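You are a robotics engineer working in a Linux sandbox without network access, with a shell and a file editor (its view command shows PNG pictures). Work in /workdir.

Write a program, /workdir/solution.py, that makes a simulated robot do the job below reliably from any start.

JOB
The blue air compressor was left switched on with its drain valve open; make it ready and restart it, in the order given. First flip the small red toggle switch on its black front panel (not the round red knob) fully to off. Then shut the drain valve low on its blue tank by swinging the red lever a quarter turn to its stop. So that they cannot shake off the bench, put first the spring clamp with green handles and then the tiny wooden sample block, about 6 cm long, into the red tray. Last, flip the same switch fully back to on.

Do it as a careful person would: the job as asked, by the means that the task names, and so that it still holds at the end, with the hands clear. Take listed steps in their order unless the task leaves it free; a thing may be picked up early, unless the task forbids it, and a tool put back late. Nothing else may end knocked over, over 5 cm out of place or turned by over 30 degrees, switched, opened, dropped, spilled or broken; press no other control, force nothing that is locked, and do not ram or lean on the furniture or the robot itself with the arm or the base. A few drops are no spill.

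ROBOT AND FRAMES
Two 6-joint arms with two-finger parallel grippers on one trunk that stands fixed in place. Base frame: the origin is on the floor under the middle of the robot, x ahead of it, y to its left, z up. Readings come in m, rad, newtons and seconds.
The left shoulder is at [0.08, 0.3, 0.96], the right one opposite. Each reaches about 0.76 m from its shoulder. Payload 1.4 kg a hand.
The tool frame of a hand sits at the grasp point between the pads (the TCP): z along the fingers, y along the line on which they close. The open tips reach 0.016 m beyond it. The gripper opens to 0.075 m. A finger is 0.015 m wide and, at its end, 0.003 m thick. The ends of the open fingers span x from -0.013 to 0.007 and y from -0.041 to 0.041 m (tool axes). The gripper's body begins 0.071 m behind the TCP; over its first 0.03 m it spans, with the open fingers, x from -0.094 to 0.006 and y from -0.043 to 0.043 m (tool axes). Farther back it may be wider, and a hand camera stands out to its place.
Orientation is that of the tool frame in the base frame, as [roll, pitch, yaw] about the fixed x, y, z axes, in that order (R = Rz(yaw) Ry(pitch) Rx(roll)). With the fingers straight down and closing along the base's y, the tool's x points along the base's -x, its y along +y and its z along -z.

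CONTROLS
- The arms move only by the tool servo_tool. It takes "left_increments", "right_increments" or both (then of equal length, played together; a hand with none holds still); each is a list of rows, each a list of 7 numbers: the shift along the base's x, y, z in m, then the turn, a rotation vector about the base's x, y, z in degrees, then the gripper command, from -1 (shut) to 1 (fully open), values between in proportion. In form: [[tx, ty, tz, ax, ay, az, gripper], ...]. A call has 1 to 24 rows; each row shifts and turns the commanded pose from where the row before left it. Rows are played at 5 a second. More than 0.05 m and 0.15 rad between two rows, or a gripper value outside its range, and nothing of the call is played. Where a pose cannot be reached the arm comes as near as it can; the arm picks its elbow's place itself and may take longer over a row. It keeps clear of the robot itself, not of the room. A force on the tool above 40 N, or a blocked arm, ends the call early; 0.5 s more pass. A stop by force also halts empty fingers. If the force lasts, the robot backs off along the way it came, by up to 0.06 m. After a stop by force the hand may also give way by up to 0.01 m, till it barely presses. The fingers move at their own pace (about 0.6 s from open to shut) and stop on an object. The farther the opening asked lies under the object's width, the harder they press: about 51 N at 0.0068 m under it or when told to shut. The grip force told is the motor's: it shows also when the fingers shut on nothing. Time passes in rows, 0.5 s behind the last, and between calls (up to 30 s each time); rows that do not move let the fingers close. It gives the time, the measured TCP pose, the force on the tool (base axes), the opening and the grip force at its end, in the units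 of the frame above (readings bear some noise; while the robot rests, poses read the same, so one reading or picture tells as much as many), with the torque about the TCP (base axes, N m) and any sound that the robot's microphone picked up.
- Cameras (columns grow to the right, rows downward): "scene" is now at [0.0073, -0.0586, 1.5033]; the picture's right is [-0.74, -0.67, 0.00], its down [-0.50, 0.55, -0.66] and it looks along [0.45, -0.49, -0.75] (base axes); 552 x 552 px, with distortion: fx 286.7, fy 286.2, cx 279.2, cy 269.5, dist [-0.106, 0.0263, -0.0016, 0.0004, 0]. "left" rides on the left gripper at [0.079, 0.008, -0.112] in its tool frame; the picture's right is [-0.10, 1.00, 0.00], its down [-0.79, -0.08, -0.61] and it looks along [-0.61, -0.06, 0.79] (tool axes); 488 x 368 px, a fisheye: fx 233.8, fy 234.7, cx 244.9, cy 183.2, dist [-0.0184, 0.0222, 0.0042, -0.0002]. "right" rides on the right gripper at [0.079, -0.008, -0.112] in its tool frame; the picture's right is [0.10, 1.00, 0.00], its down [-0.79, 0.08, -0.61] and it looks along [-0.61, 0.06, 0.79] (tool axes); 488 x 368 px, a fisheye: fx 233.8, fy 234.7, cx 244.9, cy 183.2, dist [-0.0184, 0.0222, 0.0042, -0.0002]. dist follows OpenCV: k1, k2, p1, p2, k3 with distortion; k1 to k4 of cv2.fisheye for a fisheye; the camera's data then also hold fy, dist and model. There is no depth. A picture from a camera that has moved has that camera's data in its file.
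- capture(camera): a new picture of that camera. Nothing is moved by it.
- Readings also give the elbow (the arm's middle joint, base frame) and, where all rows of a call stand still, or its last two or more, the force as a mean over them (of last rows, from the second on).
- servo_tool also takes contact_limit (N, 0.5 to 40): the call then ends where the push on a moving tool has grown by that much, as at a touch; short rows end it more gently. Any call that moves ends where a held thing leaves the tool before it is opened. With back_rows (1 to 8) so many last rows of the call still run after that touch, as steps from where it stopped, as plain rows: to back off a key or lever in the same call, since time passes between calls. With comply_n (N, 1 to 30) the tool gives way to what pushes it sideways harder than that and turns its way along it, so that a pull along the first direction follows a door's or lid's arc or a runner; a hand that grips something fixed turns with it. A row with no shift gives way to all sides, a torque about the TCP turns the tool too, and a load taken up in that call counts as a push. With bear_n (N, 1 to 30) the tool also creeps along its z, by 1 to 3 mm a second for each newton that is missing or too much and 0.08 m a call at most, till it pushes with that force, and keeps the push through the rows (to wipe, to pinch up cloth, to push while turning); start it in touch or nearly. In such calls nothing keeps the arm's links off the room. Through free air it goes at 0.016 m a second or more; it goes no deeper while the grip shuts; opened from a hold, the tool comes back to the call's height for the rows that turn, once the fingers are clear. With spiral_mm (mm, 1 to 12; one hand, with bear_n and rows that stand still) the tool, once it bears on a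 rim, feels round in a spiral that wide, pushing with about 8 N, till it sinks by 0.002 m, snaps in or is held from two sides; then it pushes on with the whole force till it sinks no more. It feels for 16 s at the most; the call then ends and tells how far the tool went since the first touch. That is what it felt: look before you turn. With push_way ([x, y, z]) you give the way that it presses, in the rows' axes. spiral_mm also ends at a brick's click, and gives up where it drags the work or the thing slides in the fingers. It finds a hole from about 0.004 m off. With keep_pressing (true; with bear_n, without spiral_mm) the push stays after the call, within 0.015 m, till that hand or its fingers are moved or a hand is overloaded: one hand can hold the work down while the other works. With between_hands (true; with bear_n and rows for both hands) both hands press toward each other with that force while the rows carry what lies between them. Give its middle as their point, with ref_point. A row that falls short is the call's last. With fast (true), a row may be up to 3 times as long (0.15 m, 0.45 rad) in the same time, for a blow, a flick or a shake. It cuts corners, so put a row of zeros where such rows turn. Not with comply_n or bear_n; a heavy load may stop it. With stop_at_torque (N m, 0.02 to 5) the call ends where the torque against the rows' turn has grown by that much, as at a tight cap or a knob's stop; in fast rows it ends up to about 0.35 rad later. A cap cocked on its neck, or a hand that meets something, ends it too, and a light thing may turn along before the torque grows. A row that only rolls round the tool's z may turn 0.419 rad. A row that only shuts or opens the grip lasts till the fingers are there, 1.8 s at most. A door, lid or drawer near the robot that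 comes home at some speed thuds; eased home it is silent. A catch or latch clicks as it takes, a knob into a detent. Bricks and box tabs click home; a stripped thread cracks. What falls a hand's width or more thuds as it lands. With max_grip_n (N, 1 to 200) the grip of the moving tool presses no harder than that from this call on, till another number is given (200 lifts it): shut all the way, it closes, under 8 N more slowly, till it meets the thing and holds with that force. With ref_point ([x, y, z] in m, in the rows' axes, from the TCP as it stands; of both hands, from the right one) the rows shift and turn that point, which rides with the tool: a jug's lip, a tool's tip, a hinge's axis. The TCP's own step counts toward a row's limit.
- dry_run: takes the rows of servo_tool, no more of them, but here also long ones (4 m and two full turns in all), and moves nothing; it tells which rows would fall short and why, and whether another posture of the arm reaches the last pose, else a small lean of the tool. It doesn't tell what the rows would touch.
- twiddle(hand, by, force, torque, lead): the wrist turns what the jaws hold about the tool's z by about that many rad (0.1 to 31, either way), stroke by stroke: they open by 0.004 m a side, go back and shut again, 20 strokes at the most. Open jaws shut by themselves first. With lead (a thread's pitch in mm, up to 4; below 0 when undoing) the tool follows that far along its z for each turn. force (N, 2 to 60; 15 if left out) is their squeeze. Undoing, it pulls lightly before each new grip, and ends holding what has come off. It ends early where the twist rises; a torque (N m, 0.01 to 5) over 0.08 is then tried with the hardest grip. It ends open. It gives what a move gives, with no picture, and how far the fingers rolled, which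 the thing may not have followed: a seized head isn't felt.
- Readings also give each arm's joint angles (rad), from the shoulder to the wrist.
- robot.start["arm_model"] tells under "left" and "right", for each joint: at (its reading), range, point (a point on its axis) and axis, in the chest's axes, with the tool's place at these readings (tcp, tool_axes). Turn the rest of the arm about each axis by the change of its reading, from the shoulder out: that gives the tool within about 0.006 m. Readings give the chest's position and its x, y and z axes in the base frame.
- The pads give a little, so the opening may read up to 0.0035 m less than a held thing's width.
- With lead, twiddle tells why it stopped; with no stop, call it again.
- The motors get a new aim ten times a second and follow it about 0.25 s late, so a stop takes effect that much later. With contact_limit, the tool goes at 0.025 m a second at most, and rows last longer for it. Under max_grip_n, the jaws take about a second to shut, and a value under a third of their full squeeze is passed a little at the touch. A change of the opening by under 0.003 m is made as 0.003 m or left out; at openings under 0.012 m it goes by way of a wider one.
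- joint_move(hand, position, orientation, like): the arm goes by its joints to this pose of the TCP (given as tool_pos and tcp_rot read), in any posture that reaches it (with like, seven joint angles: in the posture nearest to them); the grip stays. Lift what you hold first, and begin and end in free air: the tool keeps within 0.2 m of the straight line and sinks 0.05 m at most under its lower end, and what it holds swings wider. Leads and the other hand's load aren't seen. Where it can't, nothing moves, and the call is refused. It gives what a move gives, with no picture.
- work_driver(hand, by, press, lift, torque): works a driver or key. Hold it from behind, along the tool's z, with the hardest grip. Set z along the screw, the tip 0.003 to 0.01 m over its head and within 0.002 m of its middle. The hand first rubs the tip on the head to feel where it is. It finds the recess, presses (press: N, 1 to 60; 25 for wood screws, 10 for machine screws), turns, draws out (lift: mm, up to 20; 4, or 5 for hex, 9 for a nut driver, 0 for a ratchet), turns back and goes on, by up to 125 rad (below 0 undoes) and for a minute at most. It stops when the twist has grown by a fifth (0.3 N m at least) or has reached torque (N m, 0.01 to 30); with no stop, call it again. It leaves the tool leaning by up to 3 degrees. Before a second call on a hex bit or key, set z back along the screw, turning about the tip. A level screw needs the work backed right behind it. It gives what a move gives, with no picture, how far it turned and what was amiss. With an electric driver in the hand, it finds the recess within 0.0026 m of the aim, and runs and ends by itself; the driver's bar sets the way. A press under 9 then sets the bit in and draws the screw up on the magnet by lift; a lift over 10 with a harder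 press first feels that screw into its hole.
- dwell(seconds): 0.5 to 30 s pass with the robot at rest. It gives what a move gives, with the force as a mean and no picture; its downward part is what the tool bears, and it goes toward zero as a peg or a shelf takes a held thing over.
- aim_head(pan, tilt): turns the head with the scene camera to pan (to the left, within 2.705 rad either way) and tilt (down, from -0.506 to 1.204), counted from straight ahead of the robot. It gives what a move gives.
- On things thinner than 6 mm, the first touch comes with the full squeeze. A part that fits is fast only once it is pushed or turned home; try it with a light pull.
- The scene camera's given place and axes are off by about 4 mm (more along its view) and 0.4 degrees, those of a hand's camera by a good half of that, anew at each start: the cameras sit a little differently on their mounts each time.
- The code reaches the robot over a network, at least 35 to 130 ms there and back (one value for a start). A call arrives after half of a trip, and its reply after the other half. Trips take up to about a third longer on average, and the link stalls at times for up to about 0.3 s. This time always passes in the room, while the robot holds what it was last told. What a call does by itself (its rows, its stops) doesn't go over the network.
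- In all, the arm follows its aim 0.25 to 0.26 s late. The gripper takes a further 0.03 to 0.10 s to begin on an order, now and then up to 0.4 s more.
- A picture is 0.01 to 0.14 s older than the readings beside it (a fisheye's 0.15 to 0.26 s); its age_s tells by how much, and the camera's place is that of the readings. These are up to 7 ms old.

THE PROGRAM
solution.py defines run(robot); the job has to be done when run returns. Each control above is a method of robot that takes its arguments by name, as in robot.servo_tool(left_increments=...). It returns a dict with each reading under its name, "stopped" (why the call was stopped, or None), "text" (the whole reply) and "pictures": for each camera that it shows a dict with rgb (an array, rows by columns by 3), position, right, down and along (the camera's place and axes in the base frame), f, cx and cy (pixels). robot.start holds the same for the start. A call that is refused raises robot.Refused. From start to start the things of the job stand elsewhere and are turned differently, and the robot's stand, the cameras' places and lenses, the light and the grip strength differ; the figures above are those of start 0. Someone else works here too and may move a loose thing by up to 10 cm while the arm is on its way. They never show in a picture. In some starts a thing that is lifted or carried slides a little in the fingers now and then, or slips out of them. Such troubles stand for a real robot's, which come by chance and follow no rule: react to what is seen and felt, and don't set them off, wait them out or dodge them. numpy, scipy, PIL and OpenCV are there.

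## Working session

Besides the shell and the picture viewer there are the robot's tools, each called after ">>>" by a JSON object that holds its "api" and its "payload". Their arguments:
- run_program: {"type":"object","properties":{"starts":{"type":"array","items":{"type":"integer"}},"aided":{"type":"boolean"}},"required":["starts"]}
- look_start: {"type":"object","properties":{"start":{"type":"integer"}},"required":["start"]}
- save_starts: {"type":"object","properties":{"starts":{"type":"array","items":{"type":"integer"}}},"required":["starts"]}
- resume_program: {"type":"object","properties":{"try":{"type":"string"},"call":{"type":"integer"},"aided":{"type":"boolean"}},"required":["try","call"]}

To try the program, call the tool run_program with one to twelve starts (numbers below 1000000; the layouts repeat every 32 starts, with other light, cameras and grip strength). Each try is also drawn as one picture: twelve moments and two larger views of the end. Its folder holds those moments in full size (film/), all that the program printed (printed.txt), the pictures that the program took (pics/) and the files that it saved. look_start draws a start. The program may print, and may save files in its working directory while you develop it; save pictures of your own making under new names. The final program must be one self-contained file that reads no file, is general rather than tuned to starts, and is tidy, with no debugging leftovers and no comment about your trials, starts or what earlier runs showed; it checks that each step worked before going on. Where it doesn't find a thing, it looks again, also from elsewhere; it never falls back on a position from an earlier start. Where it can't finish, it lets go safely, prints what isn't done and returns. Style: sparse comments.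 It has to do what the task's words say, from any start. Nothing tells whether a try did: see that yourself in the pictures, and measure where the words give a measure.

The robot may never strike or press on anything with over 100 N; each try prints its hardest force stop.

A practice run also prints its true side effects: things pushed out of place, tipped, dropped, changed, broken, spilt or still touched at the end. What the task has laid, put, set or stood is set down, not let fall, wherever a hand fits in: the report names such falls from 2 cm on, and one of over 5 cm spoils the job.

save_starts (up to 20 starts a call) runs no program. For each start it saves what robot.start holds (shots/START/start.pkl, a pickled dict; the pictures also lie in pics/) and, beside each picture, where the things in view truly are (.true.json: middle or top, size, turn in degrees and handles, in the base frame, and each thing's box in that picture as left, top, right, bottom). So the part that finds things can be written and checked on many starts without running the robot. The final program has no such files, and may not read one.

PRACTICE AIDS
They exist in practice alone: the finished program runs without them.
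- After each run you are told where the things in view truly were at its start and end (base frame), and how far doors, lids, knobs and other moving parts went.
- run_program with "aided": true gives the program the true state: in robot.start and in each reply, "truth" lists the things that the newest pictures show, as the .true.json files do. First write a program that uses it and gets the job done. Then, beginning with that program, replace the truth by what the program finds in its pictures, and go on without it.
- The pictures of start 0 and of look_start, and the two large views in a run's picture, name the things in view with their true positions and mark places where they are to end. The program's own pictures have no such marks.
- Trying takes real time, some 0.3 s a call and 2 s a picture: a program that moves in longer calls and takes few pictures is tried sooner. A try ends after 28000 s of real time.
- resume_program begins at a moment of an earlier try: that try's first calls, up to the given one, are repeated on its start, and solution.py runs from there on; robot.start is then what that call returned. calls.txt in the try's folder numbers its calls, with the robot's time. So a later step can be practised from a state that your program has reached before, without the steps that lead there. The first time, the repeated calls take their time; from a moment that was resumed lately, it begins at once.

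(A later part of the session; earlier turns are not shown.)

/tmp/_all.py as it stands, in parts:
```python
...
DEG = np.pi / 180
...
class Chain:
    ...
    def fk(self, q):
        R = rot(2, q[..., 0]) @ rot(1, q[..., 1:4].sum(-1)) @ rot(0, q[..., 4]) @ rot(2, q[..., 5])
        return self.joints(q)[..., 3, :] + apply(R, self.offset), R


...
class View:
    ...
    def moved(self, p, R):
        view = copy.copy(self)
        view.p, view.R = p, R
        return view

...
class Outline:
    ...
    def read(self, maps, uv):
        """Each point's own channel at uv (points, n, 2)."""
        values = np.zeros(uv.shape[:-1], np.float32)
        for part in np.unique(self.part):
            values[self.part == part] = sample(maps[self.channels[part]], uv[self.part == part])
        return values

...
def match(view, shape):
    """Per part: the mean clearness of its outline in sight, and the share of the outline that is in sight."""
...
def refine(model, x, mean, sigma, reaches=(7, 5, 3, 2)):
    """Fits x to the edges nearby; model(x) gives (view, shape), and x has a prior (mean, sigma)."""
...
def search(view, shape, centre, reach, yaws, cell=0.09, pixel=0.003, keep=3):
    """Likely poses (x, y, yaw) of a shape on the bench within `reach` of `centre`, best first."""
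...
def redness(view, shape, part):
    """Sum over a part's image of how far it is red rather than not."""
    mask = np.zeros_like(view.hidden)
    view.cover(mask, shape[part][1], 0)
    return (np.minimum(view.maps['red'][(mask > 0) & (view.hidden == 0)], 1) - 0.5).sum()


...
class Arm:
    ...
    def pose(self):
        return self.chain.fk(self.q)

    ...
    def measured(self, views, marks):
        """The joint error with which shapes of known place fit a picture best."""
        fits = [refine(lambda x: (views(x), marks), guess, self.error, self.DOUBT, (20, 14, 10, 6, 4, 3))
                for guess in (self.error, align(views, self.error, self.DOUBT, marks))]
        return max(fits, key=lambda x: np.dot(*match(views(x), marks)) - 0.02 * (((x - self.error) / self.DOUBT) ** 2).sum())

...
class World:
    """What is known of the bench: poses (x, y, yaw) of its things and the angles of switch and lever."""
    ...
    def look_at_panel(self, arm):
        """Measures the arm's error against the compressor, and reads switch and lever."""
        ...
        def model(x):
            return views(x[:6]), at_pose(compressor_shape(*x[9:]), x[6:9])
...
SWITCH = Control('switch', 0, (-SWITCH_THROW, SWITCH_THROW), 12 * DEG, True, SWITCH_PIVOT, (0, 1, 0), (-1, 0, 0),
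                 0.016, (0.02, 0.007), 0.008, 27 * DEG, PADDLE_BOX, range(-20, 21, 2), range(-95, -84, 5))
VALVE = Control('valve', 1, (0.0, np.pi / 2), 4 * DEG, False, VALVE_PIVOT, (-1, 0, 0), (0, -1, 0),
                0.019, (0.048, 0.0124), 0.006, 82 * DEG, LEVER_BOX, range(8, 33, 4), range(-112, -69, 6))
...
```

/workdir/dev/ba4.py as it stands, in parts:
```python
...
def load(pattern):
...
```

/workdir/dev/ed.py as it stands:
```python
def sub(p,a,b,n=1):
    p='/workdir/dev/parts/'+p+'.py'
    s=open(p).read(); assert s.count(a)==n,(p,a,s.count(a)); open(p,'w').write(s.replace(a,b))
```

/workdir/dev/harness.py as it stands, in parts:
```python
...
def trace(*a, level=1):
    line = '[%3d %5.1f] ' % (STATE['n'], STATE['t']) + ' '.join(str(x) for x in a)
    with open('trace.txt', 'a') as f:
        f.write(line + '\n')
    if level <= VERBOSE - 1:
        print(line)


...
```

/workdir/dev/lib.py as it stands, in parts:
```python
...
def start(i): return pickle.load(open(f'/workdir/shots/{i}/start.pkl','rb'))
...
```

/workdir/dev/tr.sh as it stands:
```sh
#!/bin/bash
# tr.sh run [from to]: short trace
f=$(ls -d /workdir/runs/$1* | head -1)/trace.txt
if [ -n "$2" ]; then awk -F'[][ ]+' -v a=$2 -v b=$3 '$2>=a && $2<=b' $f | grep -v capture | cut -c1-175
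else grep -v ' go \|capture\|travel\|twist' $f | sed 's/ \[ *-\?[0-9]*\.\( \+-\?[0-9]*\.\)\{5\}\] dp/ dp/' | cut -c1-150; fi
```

```bash
cd /workdir/dev; cp -r parts parts_v24; cat > e3.py <<'E'
from ed import sub
sub('60_world', '''        x = refine(model, np.r_[arm.measured(views, model(guess)[1][2:]), guess[6:]], guess, doubt, (12, 8, 6, 4))
        for part, control in enumerate((SWITCH, VALVE)):
            trials = [np.r_[x[:9 + part], angle, x[10 + part:]] for angle in np.linspace(*control.ends, 13)]
            x = max(trials, key=lambda trial: redness(*model(trial), part))
        guess[9:] = x[9:]
        x = refine(model, x, guess, doubt, (5, 4, 3, 2))
        clear, sight = match(*model(x))
''', '''
        def fit(marks):
            x = refine(model, np.r_[arm.measured(views, marks), guess[6:]], guess, doubt, (12, 8, 6, 4))
            for part, control in enumerate((SWITCH, VALVE)):
                trials = [np.r_[x[:9 + part], angle, x[10 + part:]] for angle in np.linspace(*control.ends, 13)]
                x = max(trials, key=lambda trial: redness(*model(trial), part))
            x = refine(model, x, np.r_[guess[:9], x[9:]], doubt, (5, 4, 3, 2))
            return x, *match(*model(x))
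        shape = model(guess)[1]
        for marks in (shape[2:], shape, shape[:5]):
            x, clear, sight = fit(marks)
            if clear.sum() > 3.3:
                break
''')
sub('60_world', '''        if clear @ sight < 1.2:
            return np.zeros(2, bool)
''', '''        if clear.sum() <= 3.3:
            return np.zeros(2, bool)
''')
E
python e3.py
cat > t61.py <<'E'
# panel fit from a large unknown joint error
from ba4 import *
import re
k,n,scale=int(sys.argv[1]),int(sys.argv[2]),float(sys.argv[3])
rng=np.random.default_rng(k); res=[]
for d in sorted(glob.glob('/workdir/runs/02[3-9]*'))[k::n]:
    data=load(d)
    errs={}
    for l in open(d+'/trace.txt'):
        m=re.search(r'^\[\s*(\d+).*panel (\w+) \[(.*?)\] dp',l)
        if m: errs[int(m.group(1))]=np.array(m.group(3).split(),float)/1000
    for j,e in enumerate(data):
        if j not in (0,3,6,10): continue
        call=int(e['tag'].split(':')[1]); et=errs[call]
        if e['tag']=='027_start42:13': et=errs[16]
        class R: start=start(e['start']%32 if e['start']>71 else e['start'])
        w=World(R); a=w.arms[e['side']=='right']; a.width=e['width']
        delta=rng.normal(size=6)*a.DOUBT*scale
        if e['tag']=='027_start42:13': delta=et
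        a.read=e['read']+et-delta
        def look():
            def at(err):
                p,Rr=a.chain.fk(a.read+err); return e['cam'].moved(p+Rr@e['cam'].p,Rr@e['cam'].R)
            return at
        a.look=look; w.poses['compressor']=e['T']+rng.normal(size=3)*[.006,.006,.012]; w.angles=np.array(e['ang'])+rng.normal(size=2)*[0,.1]
        t=time.time(); read=w.look_at_panel(a); da=(w.angles-e['ang'])/DEG
        dp=(a.pose()[0]-a.chain.fk(e['read']+et)[0])*1000
        ok=read.all() and abs(da[0])<9 and abs(da[1])<3.5 and abs(dp[2])<6
        res.append(0 if ok else 1 if not read.any() else 2)
        if not ok or e['tag']=='027_start42:13': print(e['tag'],read,np.round(da),np.round(dp),np.round(delta*1000),'%.1fs'%(time.time()-t))
print(np.bincount(res,minlength=3))
E
(python t61.py 0 2 1.2 > /tmp/o0 2>&1 & python t61.py 1 2 1.2 > /tmp/o1 2>&1; wait); cat /tmp/o0 /tmp/o1
```

```text
024_start48:13 [ True  True] [ 9. -1.] [ 1. -2.  2.] [-13.  14.  20. -36.   7. -35.] 0.2s
[46  0  1]
027_start42:13 [ True  True] [-5. -4.] [-2.  3.  0.] [ -5.  19. -20.  78. -32.  31.] 0.2s
[44  0  1]
```

```bash
cd /workdir/dev; sed -i 's/if j not in (0,3,6,10): continue/if j%2: continue/' t61.py; (python t61.py 0 2 2 > /tmp/o0 2>&1 & python t61.py 1 2 2 > /tmp/o1 2>&1; wait); cat /tmp/o0 /tmp/o1
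```

```text
023_start18:33 [False False] [0. 8.] [ -3.  -9. -74.] [   1.  -70.   -9. -112.  -51.  -38.] 0.7s
023_start21:13 [ True  True] [19.  3.] [-8. -8.  8.] [  38.   40.   25. -198.    4.   48.] 0.2s
023_start21:88 [ True  True] [-2. -4.] [ 3.  5. -1.] [-14.   3.  -3.  18.  49. -53.] 0.2s
023_start37:80 [ True  True] [-2. -6.] [-9. 10.  1.] [-35.  31. -77. -22. -14. -73.] 0.2s
023_start52:84 [ True  True] [ 2. -5.] [-4. -4.  4.] [ -35.   36.   64. -113.  -83. -124.] 0.2s
024_start37:61 [ True  True] [-9. -2.] [ 0. 10. -1.] [ -26.  -30.  -26.   66.  -82. -100.] 0.2s
024_start48:13 [ True  True] [ 8. -4.] [-1.  1.  1.] [-12. -29. -25. -90.  26.  56.] 0.2s
024_start48:36 [ True  True] [-2. -4.] [ 5.  0. -0.] [ 38. -33.  15.  40. -25.  41.] 0.2s
024_start48:96 [False False] [0. 2.] [ 7. -4. 84.] [ 18.  32.  31. 180.  76.  90.] 0.7s
027_start38:31 [ True  True] [10. -1.] [-0. -3.  3.] [  18.    6.   31. -121.  -30.   18.] 0.2s
027_start45:14 [ True  True] [16. -2.] [-1.  4.  7.] [ -14.   23.   96. -152.  -53.   78.] 0.2s
027_start58:36 [False False] [ 0. -8.] [ -4.  25. -77.] [ -14.  -36.  -42. -155.   85.   36.] 0.7s
027_start58:82 [ True  True] [-7. -4.] [-11.  -4.  -2.] [ 18.  11. -94.  91. -25. -85.] 0.2s
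[68  3 10]
023_start2:14 [ True  True] [12. -1.] [-2. -2.  4.] [   8.   25.   13. -117.   63.   31.] 0.3s
023_start26:147 [ True  True] [-20.  -3.] [  4.  -2. -11.] [-37. -74.  25. 229. -70. -88.] 0.2s
023_start61:15 [ True  True] [ 4. -4.] [-0. -9.  1.] [  2. -47.   7. -41.  86.  67.] 0.6s
023_start61:37 [ True  True] [-5. -4.] [  4. -10.  -1.] [ 13. -32.  73. 182. -75.  26.] 0.7s
024_start38:12 [ True  True] [13. -1.] [-1.  7.  6.] [ -18.   26.   -2. -160.   44.   60.] 0.2s
024_start38:31 [ True  True] [-3. -4.] [-3.  4. -2.] [  5. -20. -56. -20. -61.  70.] 0.2s
024_start45:14 [ True  True] [ 3. -5.] [ 5. -5. -0.] [ 14. -39. -20.  18.  43.   5.] 0.2s
027_start42:13 [ True  True] [-5. -4.] [-0.  5.  0.] [ -5.  19. -20.  78. -32.  31.] 0.2s
027_start56:107 [False False] [0. 3.] [ 6.  7. 65.] [-26.  45.  10. 129. -58. -33.] 0.7s
027_start62:84 [ True  True] [-4. -4.] [-1.  7.  1.] [-43.  27.  14.   9. -74.  37.] 0.2s
[75  1  9]
```

```bash
cd /workdir; cat > /tmp/m.py <<'E'
import pickle,sys,numpy as np
np.set_printoptions(precision=4,suppress=True,linewidth=170)
log=pickle.load(open('/workdir/runs/027_start62/log.pkl','rb'))
T={}
for n,(name,kw,r) in enumerate(log[:170]):
    for t in r.get('truth') or []: T[t['name']]=t
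    if n==156:
        for k,t in T.items(): print(k,{a:b for a,b in t.items() if a in('centre','size','yaw','pivot','top')})
rows=np.array(log[165][1]['right_increments']); print(np.array(log[164][2]['right_tool_pos'])+np.cumsum(rows[:,:3],0))
E
python /tmp/m.py; ls runs/027_start62/film
```

```text
compressor switch {'centre': [0.731, -0.02, 1.052], 'pivot': [0.745, -0.02, 1.058]}
tank drain valve {'centre': [0.738, -0.01, 0.931], 'pivot': [0.74, 0.01, 0.932]}
spring clamp {'centre': [0.588, -0.109, 0.894], 'size': [0.149, 0.044, 0.02], 'yaw': -54.0}
reject tray {'centre': [0.545, -0.132, 0.91], 'size': [0.24, 0.17, 0.06], 'yaw': 98.0}
oak sample {'centre': [0.405, -0.158, 0.889], 'size': [0.06, 0.03, 0.019], 'yaw': 73.0}
nailer safety nose {'centre': [0.44, -0.292, 0.906]}
brad nailer {'centre': [0.537, -0.395, 0.906], 'size': [0.22, 0.226, 0.052], 'yaw': 90.0}
nailer magazine {'centre': [0.56, -0.301, 0.904]}
newel block {'centre': [0.53, 0.3, 0.924], 'size': [0.16, 0.038, 0.089], 'yaw': -10.0}
pulls drawer {'centre': [0.564, -0.223, 0.761]}
nailer magazine catch {'centre': [0.625, -0.286, 0.906], 'pivot': [0.618, -0.289, 0.906]}
vise jaw {'centre': [0.32, 0.6, 0.955]}
spring clamp handle {'centre': [0.561, -0.139, 0.894], 'pivot': [0.578, -0.132, 0.894]}
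safety valve ring {'centre': [0.725, 0.17, 1.058]}
hinges drawer {'centre': [0.564, 0.393, 0.761]}
niche back {'centre': [0.43, -0.75, 0.886], 'size': [0.24, 0.15, 0.012], 'yaw': -93.0}
nailer trigger {'centre': [0.494, -0.415, 0.906]}
staple gun lever {'centre': [0.631, -0.804, 1.004], 'pivot': [0.62, -0.869, 0.968]}
vise screw {'centre': [0.251, 0.568, 0.888], 'pivot': [0.275, 0.6, 0.93]}
air regulator knob {'centre': [0.735, 0.07, 1.058], 'pivot': [0.745, 0.07, 1.058]}
air compressor {'centre': [0.827, 0.07, 1.057], 'size': [0.34, 0.186, 0.354], 'yaw': -90.0}
power cord {'centre': [0.845, 0.3, 0.898]}
compressor fan {'centre': [0.83, 0.202, 1.095], 'pivot': [0.83, 0.202, 1.095]}
[[ 0.3992 -0.1698  1.0052]
 [ 0.3867 -0.1808  1.0113]
 [ 0.3739 -0.1911  1.0167]
 [ 0.3611 -0.2006  1.0214]
 [ 0.3482 -0.2093  1.0254]
 [ 0.3354 -0.2172  1.0287]
 [ 0.3385 -0.2162  1.0276]
 [ 0.3622 -0.2113  1.0315]
 [ 0.3871 -0.2067  1.0321]
 [ 0.4127 -0.2026  1.0292]
 [ 0.4387 -0.1992  1.0228]
 [ 0.4645 -0.1967  1.0129]
 [ 0.4898 -0.195   0.9996]]
00_0s.png
01_53s.png
02_127s.png
03_208s.png
04_340s.png
05_583s.png
06_681s.png
07_885s.png
08_988s.png
09_1145s.png
10_1271s.png
11_1380s.png
```

View /workdir/runs/027_start62/fit_150_block.jpg

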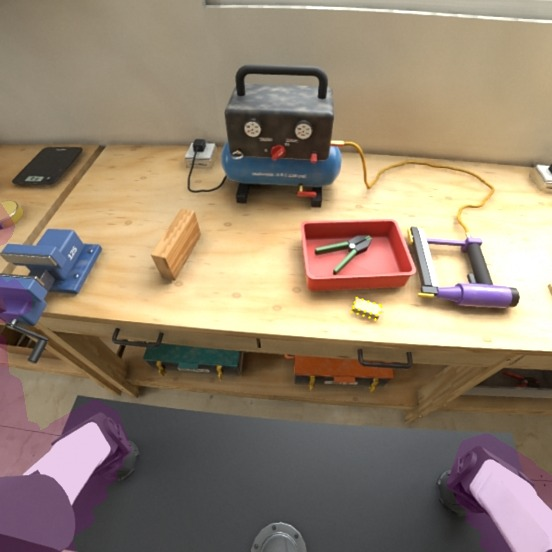

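```bash
cd /workdir; dev/tr.sh 027_start45 30 85 | cut -c1-170; echo; dev/tr.sh 027_start56 255 312 | cut -c1-170
```

```text
[ 30  61.8]   go r 0 [-0.5 -2.1  3.1] 0.6 deg moved [   2. -156.  -34.  381.   11.  109.] lag [  5. -21.  -1.  11.   0.   7.]
[ 32  62.9] panel right [ -4.   5.   0.  27. -32. -37.] dp [ 3.  3. -6.] angles [-24.6  88.3] true -24.0 90.0 [1.  1.  1.  1.  0.  0.6 0.6] [0.8 1. ]
[ 32  62.9] stroke valve left from 88: cost 4.38 ypr [ -10.    8. -106.] sw 0 lead 74 turn 40 open 0.071 gaps [ 5. 13. 14.]
[ 32  62.9]  travel right 3 cost 0.24 margin 0.015
[ 34  70.7]   go r 0 [-2.4  2.5  4.4] 0.6 deg moved [-1180. -1279.   653.   804.  -555.  1552.] lag [ -9.  -7.   9.   9. -14.   6.]
[ 34  70.7]  travel left 3 cost 1.02 margin 0.004
[ 36  78.2]   go l 0 [-0.5 -0.8  1.3] 0.3 deg moved [-1140.  1475.  -608.  -947.  -339. -1901.] lag [-2. 15. -9. -5. -2. -2.]
[ 38  79.3] panel left [  3.   3.  13. -51.  -1. -64.] dp [1. 3. 7.] angles [-26.1  89.7] true -24.0 90.0 [0.9 1.  1.  0.9 1.  0.8 0.5] [1. 1.]
[ 39  80.9]   go l 0 [-1.4 -1.1 -1.2] 0.3 deg moved [   9.  150. -294.  181.    7.   66.] lag [  5.  15. -17.  17.   2.   2.]
[ 40  81.9]   go l 1 [ 1.2  1.8 -0.1] 0.4 deg moved [  3.   1. -13.  19.  -8.   0.] lag [  3.  15. -13.   9.  -1.   1.]
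[ 41  82.9]   go l 2 [-1.6 -1.5 -3.3] 0.3 deg moved [ -4.   2.  12. -17.   6.   0.] lag [-2. 12.  0.  2.  1. -1.]
[ 42  83.9]   go l 3 [ 0.5  1.5 -2.7] 0.3 deg moved [ 4.  1. -5.  4. -5. -1.] lag [  3. -18. -15.  14.  -0.  -1.]
[ 43  85.0]   go l 4 [0.8 1.6 0.4] 0.2 deg moved [ 1. -5. -3.  8.  3.  1.] lag [ -0. -16. -14.  10.   2.  -2.]
[ 45  86.1] panel left [  2.  -4.   9. -20.   5. -77.] dp [1. 1. 7.] angles [-27.9  89.8] true -24.0 90.0 [1.  1.  0.9 0.6 0.9 0.9 0.5] [1. 1.]
[ 46  87.6]   go l 0 [0.9 0.4 4.8] 0.5 deg moved [  0.  14. -23. -16.  -9.   6.] lag [ 1. 19. -8. -8.  1.  8.]
[ 47  88.6]   go l 1 [-0.4 -0.4  0.1] 0.1 deg moved [-1.  3.  8. -6.  2.  3.] lag [ 2. 20.  3. -9.  2. 10.]
[ 48  90.4]   go l 0 [-0.6 -1.2  1.3] 0.2 deg moved [  14.  155. -299.  139.   11.    8.] lag [  6.  21. -10.  12.   7.   7.]
[ 49  91.4]   go l 0 [-0.1 -0.9  1.2] 0.2 deg moved [ 2.  2. -4.  3.  4. -1.] lag [ 7. 20. -5. 11.  7. -5.]
[ 50  92.9] pinched 0.0528 force [-7.7  2.5  2.4]
[ 51  93.9]   twist 0.063 width 0.0528 lag [ -3.   1. -31.  40. -16.  58.] [-13.5   7.2   0.4]
[ 52  94.9]   twist 0.059 width 0.0528 lag [ -2.   3. -20.  28.  -3.  55.] [-13.4   7.2  -1. ]
[ 53  96.1]   twist 0.055 width 0.0528 lag [ -3.  15. -25.  27.  -4.  47.] [ 1.6 -0.3 -0.2]
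[ 54  97.1]   twist 0.073 width 0.0528 lag [ -2.  23. -32.  31.  -6.  62.] [-5.   2.9  0.9]
[ 55  98.2]   twist 0.081 width 0.0528 lag [ -2.  22. -27.  30.  -7.  69.] [ 8.1 -3.8  0.5]
[ 56  99.2]   twist 0.101 width 0.0526 lag [ -6.  -8.   8.  26. -25.  84.] [ 9.  -4.3 -1.9]
[ 57 100.3]   twist 0.084 width 0.0524 lag [-13. -22.  -7.  60. -39.  61.] [ 0.3  2.2 -2.4]
[ 60 104.8]   go l 0 [ 0.   1.4 -1.1] 0.1 deg moved [ -34. -300.  569. -267.  -34.   -8.] lag [ -5. -14.  -6.   3.  -7.  -3.]
[ 61 106.8]   go l 0 [ 0.1  0.7 -2.1] 0.2 deg moved [  45.  -40.  232. -249.  132. -571.] lag [  3. -19.   1.   1.   3.  -6.]
[ 63 107.9] panel left [  1.  -2.   7. -24.   6. -73.] dp [0. 1. 7.] angles [-25.2  61.6] true -24.0 62.7 [0.9 1.  0.9 0.9 1.  0.7 0.6] [1. 1.]
[ 63 107.9] stroke valve left from 62: cost 3.98 ypr [ -10.    8. -100.] sw 0 lead 53 turn 17 open 0.071 gaps [ 5. 16. 20.]
[ 63 107.9]  travel left 2 cost 0.79 margin 0.000
[ 64 110.5]   go l 0 [ 0.3  1.3 -4.1] 0.4 deg moved [ -9.  13. -32.  28. -12.  99.] lag [ -5.  15. -10.  14.  -1.   4.]
[ 66 111.6] panel left [  4.  -3.   6. -21.   4. -79.] dp [1. 2. 8.] angles [-27.7  61.4] true -24.0 62.7 [1.  1.  0.9 0.9 0.9 0.9 0.6] [1. 1.]
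[ 67 113.2]   go l 0 [-1.6 -1.  -5.6] 0.7 deg moved [   8.  117. -217.  104.   10.    3.] lag [  7.  15. -15.   8.   8.   7.]
[ 68 114.2]   go l 1 [1.1 1.4 1.2] 0.4 deg moved [  5.  -1.  -6. -14.   3.   3.] lag [  5. -16. -16.   2.   7.   6.]
[ 69 115.2]   go l 2 [-0.4 -2.4  1.8] 0.7 deg moved [-4.  0. -5.  7.  8.  3.] lag [ -3. -18. -11.  13.  -3.   2.]
[ 70 116.2]   go l 3 [-0.7 -0.7 -1.1] 0.4 deg moved [ 0. -3.  6. 10. -7. -6.] lag [ -2. -16.   3.   6.  -5.  -1.]
[ 72 117.3] panel left [  3.  -1.   5. -19.   5. -78.] dp [1. 2. 6.] angles [-26.2  61. ] true -24.0 62.7 [0.9 1.  1.  0.6 0.8 0.8 0.5] [1. 1.]
[ 73 118.8]   go l 0 [-0.   0.2 -1.1] 0.3 deg moved [ 1. -0.  0. -4. -6. -1.] lag [ -2. -15.   2.  -9.  -6.   0.]
[ 74 121.0]   go l 0 [ 0.8  1.8 -1. ] 0.3 deg moved [  19.  166. -321.  153.   18.    3.] lag [  3.  16. -11.   2.   2.   7.]
[ 75 122.0]   go l 0 [-0.3 -1.3  3.6] 0.8 deg moved [ -3.  -2.   4. -21.   5.   3.] lag [ -3.  17. -12.   9.  -3.   5.]
[ 76 123.5] pinched 0.0166 force [-4.3  2.9 -0.2]
[ 77 124.5]   twist 0.052 width 0.0165 lag [ -4.   5. -26.  34.   5.  48.] [-4.   1.4 -0.4]
[ 78 125.5]   twist 0.054 width 0.0166 lag [ -1.  11. -24.  32.  26.  52.] [-17.    8.6   0.2]
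[ 79 126.6]   twist 0.054 width 0.0166 lag [ -4.  21. -29.  33.  32.  50.] [-23.3  13.1   0.5]
[ 82 130.8]   go l 0 [ 1.1 -0.4  0.1] 0.4 deg moved [ -34. -263.  489. -223.  -29.   -3.] lag [ -5. -20.   4.  -1. -10.  -9.]
[ 83 132.3]   go l 0 [ 0.8  1.8 -0.3] 0.3 deg moved [  22.  -60.  172. -197.  105. -199.] lag [  2. -19.   4.  -3.   3. -10.]
[ 85 133.4] panel left [ -0.  -6.   1.  -2.   3. -83.] dp [ 0. -0.  8.] angles [-25.7   1.5] true -24.0 2.7 [1.  1.  0.9 0.9 0.9 0.8 0.6] [1.  0.9]
[ 85 133.4]  travel left 3 cost 0.84 margin 0.002

[255 492.6]   go r 0 [-0.7 -1.5 -6. ] 0.7 deg moved [1131.  450.  -50.  264.   24.   49.] lag [  4.  10. -12.   9.   7.  11.]
[257 493.7] look block right 1.12 []  marks 6 [ 18. -90.  83. -73.  17.  10.] dp [-8.  1. 10.] change [-1. -0. -0.] off -1 -6 -0
[257 493.7]  travel right 2 cost 0.35 margin 0.003
[258 495.6]   go r 0 [-0.5 -2.5 -1.9] 0.7 deg moved [ -12.  306. -141.   40.  -12.   30.] lag [  1.  13. -15.   6.  -4.   7.]
[260 496.7] look block right 1.11 []  marks 6 [ 16. -80.  90. -79.  15.  16.] dp [-6.  2.  8.] change [ 1.  1. -1.] off -1 -5 -1
[261 498.1]   go r 0 [ 1.  -1.2 -1.4] 0.4 deg moved [  5.  79. -89. 101.   8.   1.] lag [  4.   9. -11.   6.   2.   5.]
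[262 499.0]   go r 1 [0.7 0.  1. ] 0.3 deg moved [ 1. -7.  1. -2. -6. -1.] lag [ 6. -8. -8.  6. -1.  5.]
[263 500.2]   go r 0 [1.  1.2 2.2] 0.2 deg moved [  2.  26.  62. -86.   0.   1.] lag [ 5. 10.  2. -3.  1.  3.]
[264 501.2]   go r 0 [ 0.1  0.4 -0.4] 0.1 deg moved [  0.  -2.  13. -11.   2.   0.] lag [ 4. 10.  0.  1. -0.  1.]
[265 502.3] gripped block 0.0292 [ 0.  0. -0.] [0.9 0.8 1.9]
[266 504.3]   go r 0 [-2.7 -1.  -5. ] 0.8 deg moved [  -2. -261.   16.   -4.   -9.   -0.] lag [  6.  -8. -16.   5.   4.   1.]
[266 504.3] lifted block 0.0292
[266 504.3] berth [-0.022 -0.06   3.665] 0.83
[266 504.3]  travel right 3 cost 0.11 margin 0.020
[267 508.3]   go r 0 [-1.1 -0.3 -2.6] 0.3 deg moved [-174.  354. -543.  543.  385. 1291.] lag [ -2.  12. -20.   9.   4.   7.]
[269 509.4] look tray right 1.03 []  marks 0 [ 15. -78.  94. -75.   5.  19.] dp [-4.  5.  9.] change [ 0.  1. -1.] off -0 -4 -0
[271 510.8] look clamp right 0.68 []  marks 6 [ 14. -77.  92. -76.   2.  13.] dp [-4.  5.  9.] change [-0.  1.  1.] off -1 -3 0
[271 510.8] berth [-0.023 -0.067  3.403] 1.36
[271 510.8]  travel right 3 cost 0.24 margin 0.007
[272 514.0]   go r 0 [ 1.2 -0.   3.7] 0.6 deg moved [-199.  235. -329.  164.   15.   84.] lag [-1. 11. -6.  3.  6.  4.]
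[273 515.0]   go r 1 [ 0.3 -0.   0.1] 0.2 deg moved [ 0. -1. 16. -9. -0. -4.] lag [-0. 13. -9.  6.  7. -2.]
[274 516.5]   go r 0 [-0.7 -1.7 -0.3] 0.3 deg moved [ -2. 124.  -4.   8.   3.  -2.] lag [ 2. 11. -7.  1.  5.  0.]
[275 517.5]   go r 0 [-0.4 -0.3 -0.9] 0.2 deg moved [ 3. -1.  4. -5. -0. -0.] lag [ 3. 10. -9.  2. -0.  2.]
[276 518.7]   go r 0 [ 2.4  0.9 14.7] 1.8 deg moved [ 2. 35. -6.  2. -1. -1.] lag [ 1. 41. -5.  0. -2.  5.]
[276 518.7] down 0.0292 [ 1.  1. 10.] [-7.3 -2.9  3. ]
[278 521.4]   go r 0 [-0.4 -0.3 -2.9] 0.2 deg moved [  -2. -179.   18.  -13.   -4.   -0.] lag [  4.  -4. -23.  14.   1.   5.]
[278 521.4]  travel right 2 cost 0.01 margin 0.026
[279 522.6]   go r 0 [0.9 0.5 0.7] 0.3 deg moved [  3. -40. -20.  10.   4.   1.] lag [  4.  -6. -22.  17.   4.   4.]
[281 523.7] look block right 1.11 []  marks 6 [ 10. -73. 100. -75.   1.  28.] dp [-1.  5.  8.] change [-2. -1. -1.] off 0 1 -1
[281 523.7] stroke switch right from -24: cost 1.25 ypr [  0.   0. -90.] sw 0 lead 24 turn 11 open 0.037 gaps [  3.  62. 121.]
[281 523.7]  travel right 4 cost 0.27 margin 0.017
[283 532.6]   go r 0 [ 1.1  0.2 -5.6] 0.8 deg moved [  417.   207.   437. -1916.   154. -3018.] lag [ 4. 16. -8. -5.  3. -6.]
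[285 533.7] panel right [  8. -63.  84. -84.  19.  -1.] dp [-13.  -5.  20.] angles [-20.6   0.4] true -24.0 0.0 [1.  1.  1.  1.  0.  0.3 0.6] [1. 1.]
[286 535.0]   go r 0 [-0.7 -0.7 -7.2] 0.8 deg moved [ -25.  115. -204.   99.  -40.   26.] lag [ -3.  18. -20.  13.  -9.   6.]
[287 536.0]   go r 1 [ 1.   0.2 -3.6] 0.5 deg moved [ -2.  -1. -12.  12. -13.   3.] lag [ -2. -13. -13.   4.  -8.   1.]
[288 537.0]   go r 2 [ 1.4  0.6 -1.6] 0.4 deg moved [-1. -2.  0. -4. -6. -1.] lag [ -0. -18.  -6.  -1.   0.  -5.]
[289 538.0]   go r 3 [ 0.3 -0.1  2.3] 0.4 deg moved [ 1. -7.  5. -7.  6. -2.] lag [  0. -17.  -4.   1.   6.  -7.]
[290 539.1]   go r 4 [-0.6 -0.4  2.9] 0.1 deg moved [ 1. -5.  3.  6.  3. -4.] lag [  0. -10.  -6.   4.   5.  -5.]
[292 540.2] panel right [  8. -50.  73. -90.  13.  -4.] dp [-10.  -1.  18.] angles [-23.4   1.2] true -24.0 0.0 [1.  1.  0.9 1.  0.  0.3 0.6] [1. 1.]
[293 541.6]   go r 0 [-0.5 -0.1 -2.7] 0.2 deg moved [  1.  19. -24.   8.   6.   3.] lag [  1.  23. -30.  21.  10.   6.]
[294 542.6]   go r 1 [ 1.   0.2 -1.3] 0.4 deg moved [  0.   7. -27.  29.   4.   4.] lag [  2.  18. -19.   8.  10.   4.]
[295 544.1]   go r 0 [-0.   0.2  0.5] 0.3 deg moved [ -24.  132. -256.  121.  -22.   -1.] lag [ -3.  18. -11.  -1.  -6.   4.]
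[296 545.1]   go r 0 [ 0.2 -0.   1.2] 0.2 deg moved [-2. -4.  8. -8. -7. -0.] lag [-2. 21. -7. -5. -2.  3.]
[297 546.1] pinched 0.007 force [-4.7  1.   0.8]
[298 547.1]   twist 0.012 width 0.0067 lag [ -2. -15. -17.  45. -10.  18.] [-1.6 -0.9 -2.2]
[299 548.0]   twist -0.037 width 0.007 lag [ -2.  -6. -14. -24. -15.  10.] [ 0.9  2.7 -1.4]
[302 551.3]   go r 0 [ 1.2 -0.4 12.6] 3.2 deg moved [   3.  -74.  128. -106.   -1.    7.] lag [  5.  25. -20.  58.  18.   7.]
[303 552.7]    ! servo_tool {'heard': 'click'} None
[303 552.7] pressed [  3. -41. -18. -66.   4. -15.] [-1.6 -0.4 -2.9]
[305 555.8]   go r 0 [ 1.6 -0.1 -8.9] 0.8 deg moved [  41. -225.  422. -179.   43.    9.] lag [  4. -12.  -7.  -4.   8.   3.]
[306 557.0]   go r 0 [0.7 0.1 2.5] 0.7 deg moved [   4.   12.  187. -341.  -13.  -87.] lag [  5.  20.  -1.  -5.  -0. -11.]
[308 558.0] panel right [  5. -41.  57. -87.  14.  -8.] dp [-8. -3. 19.] angles [30.   1.4] true 23.0 0.0 [1.  1.  1.  1.  0.  0.7 0.6] [0.9 1. ]
[308 558.0]  travel right 3 cost 0.28 margin 0.014
[310 565.1]   go r 0 [ 4.5 -4.8 -0.8] 0.3 deg moved [-1163. -1338.   711.   869.  -564.  1568.] lag [-0. -9.  9. 14. -5.  6.]
```

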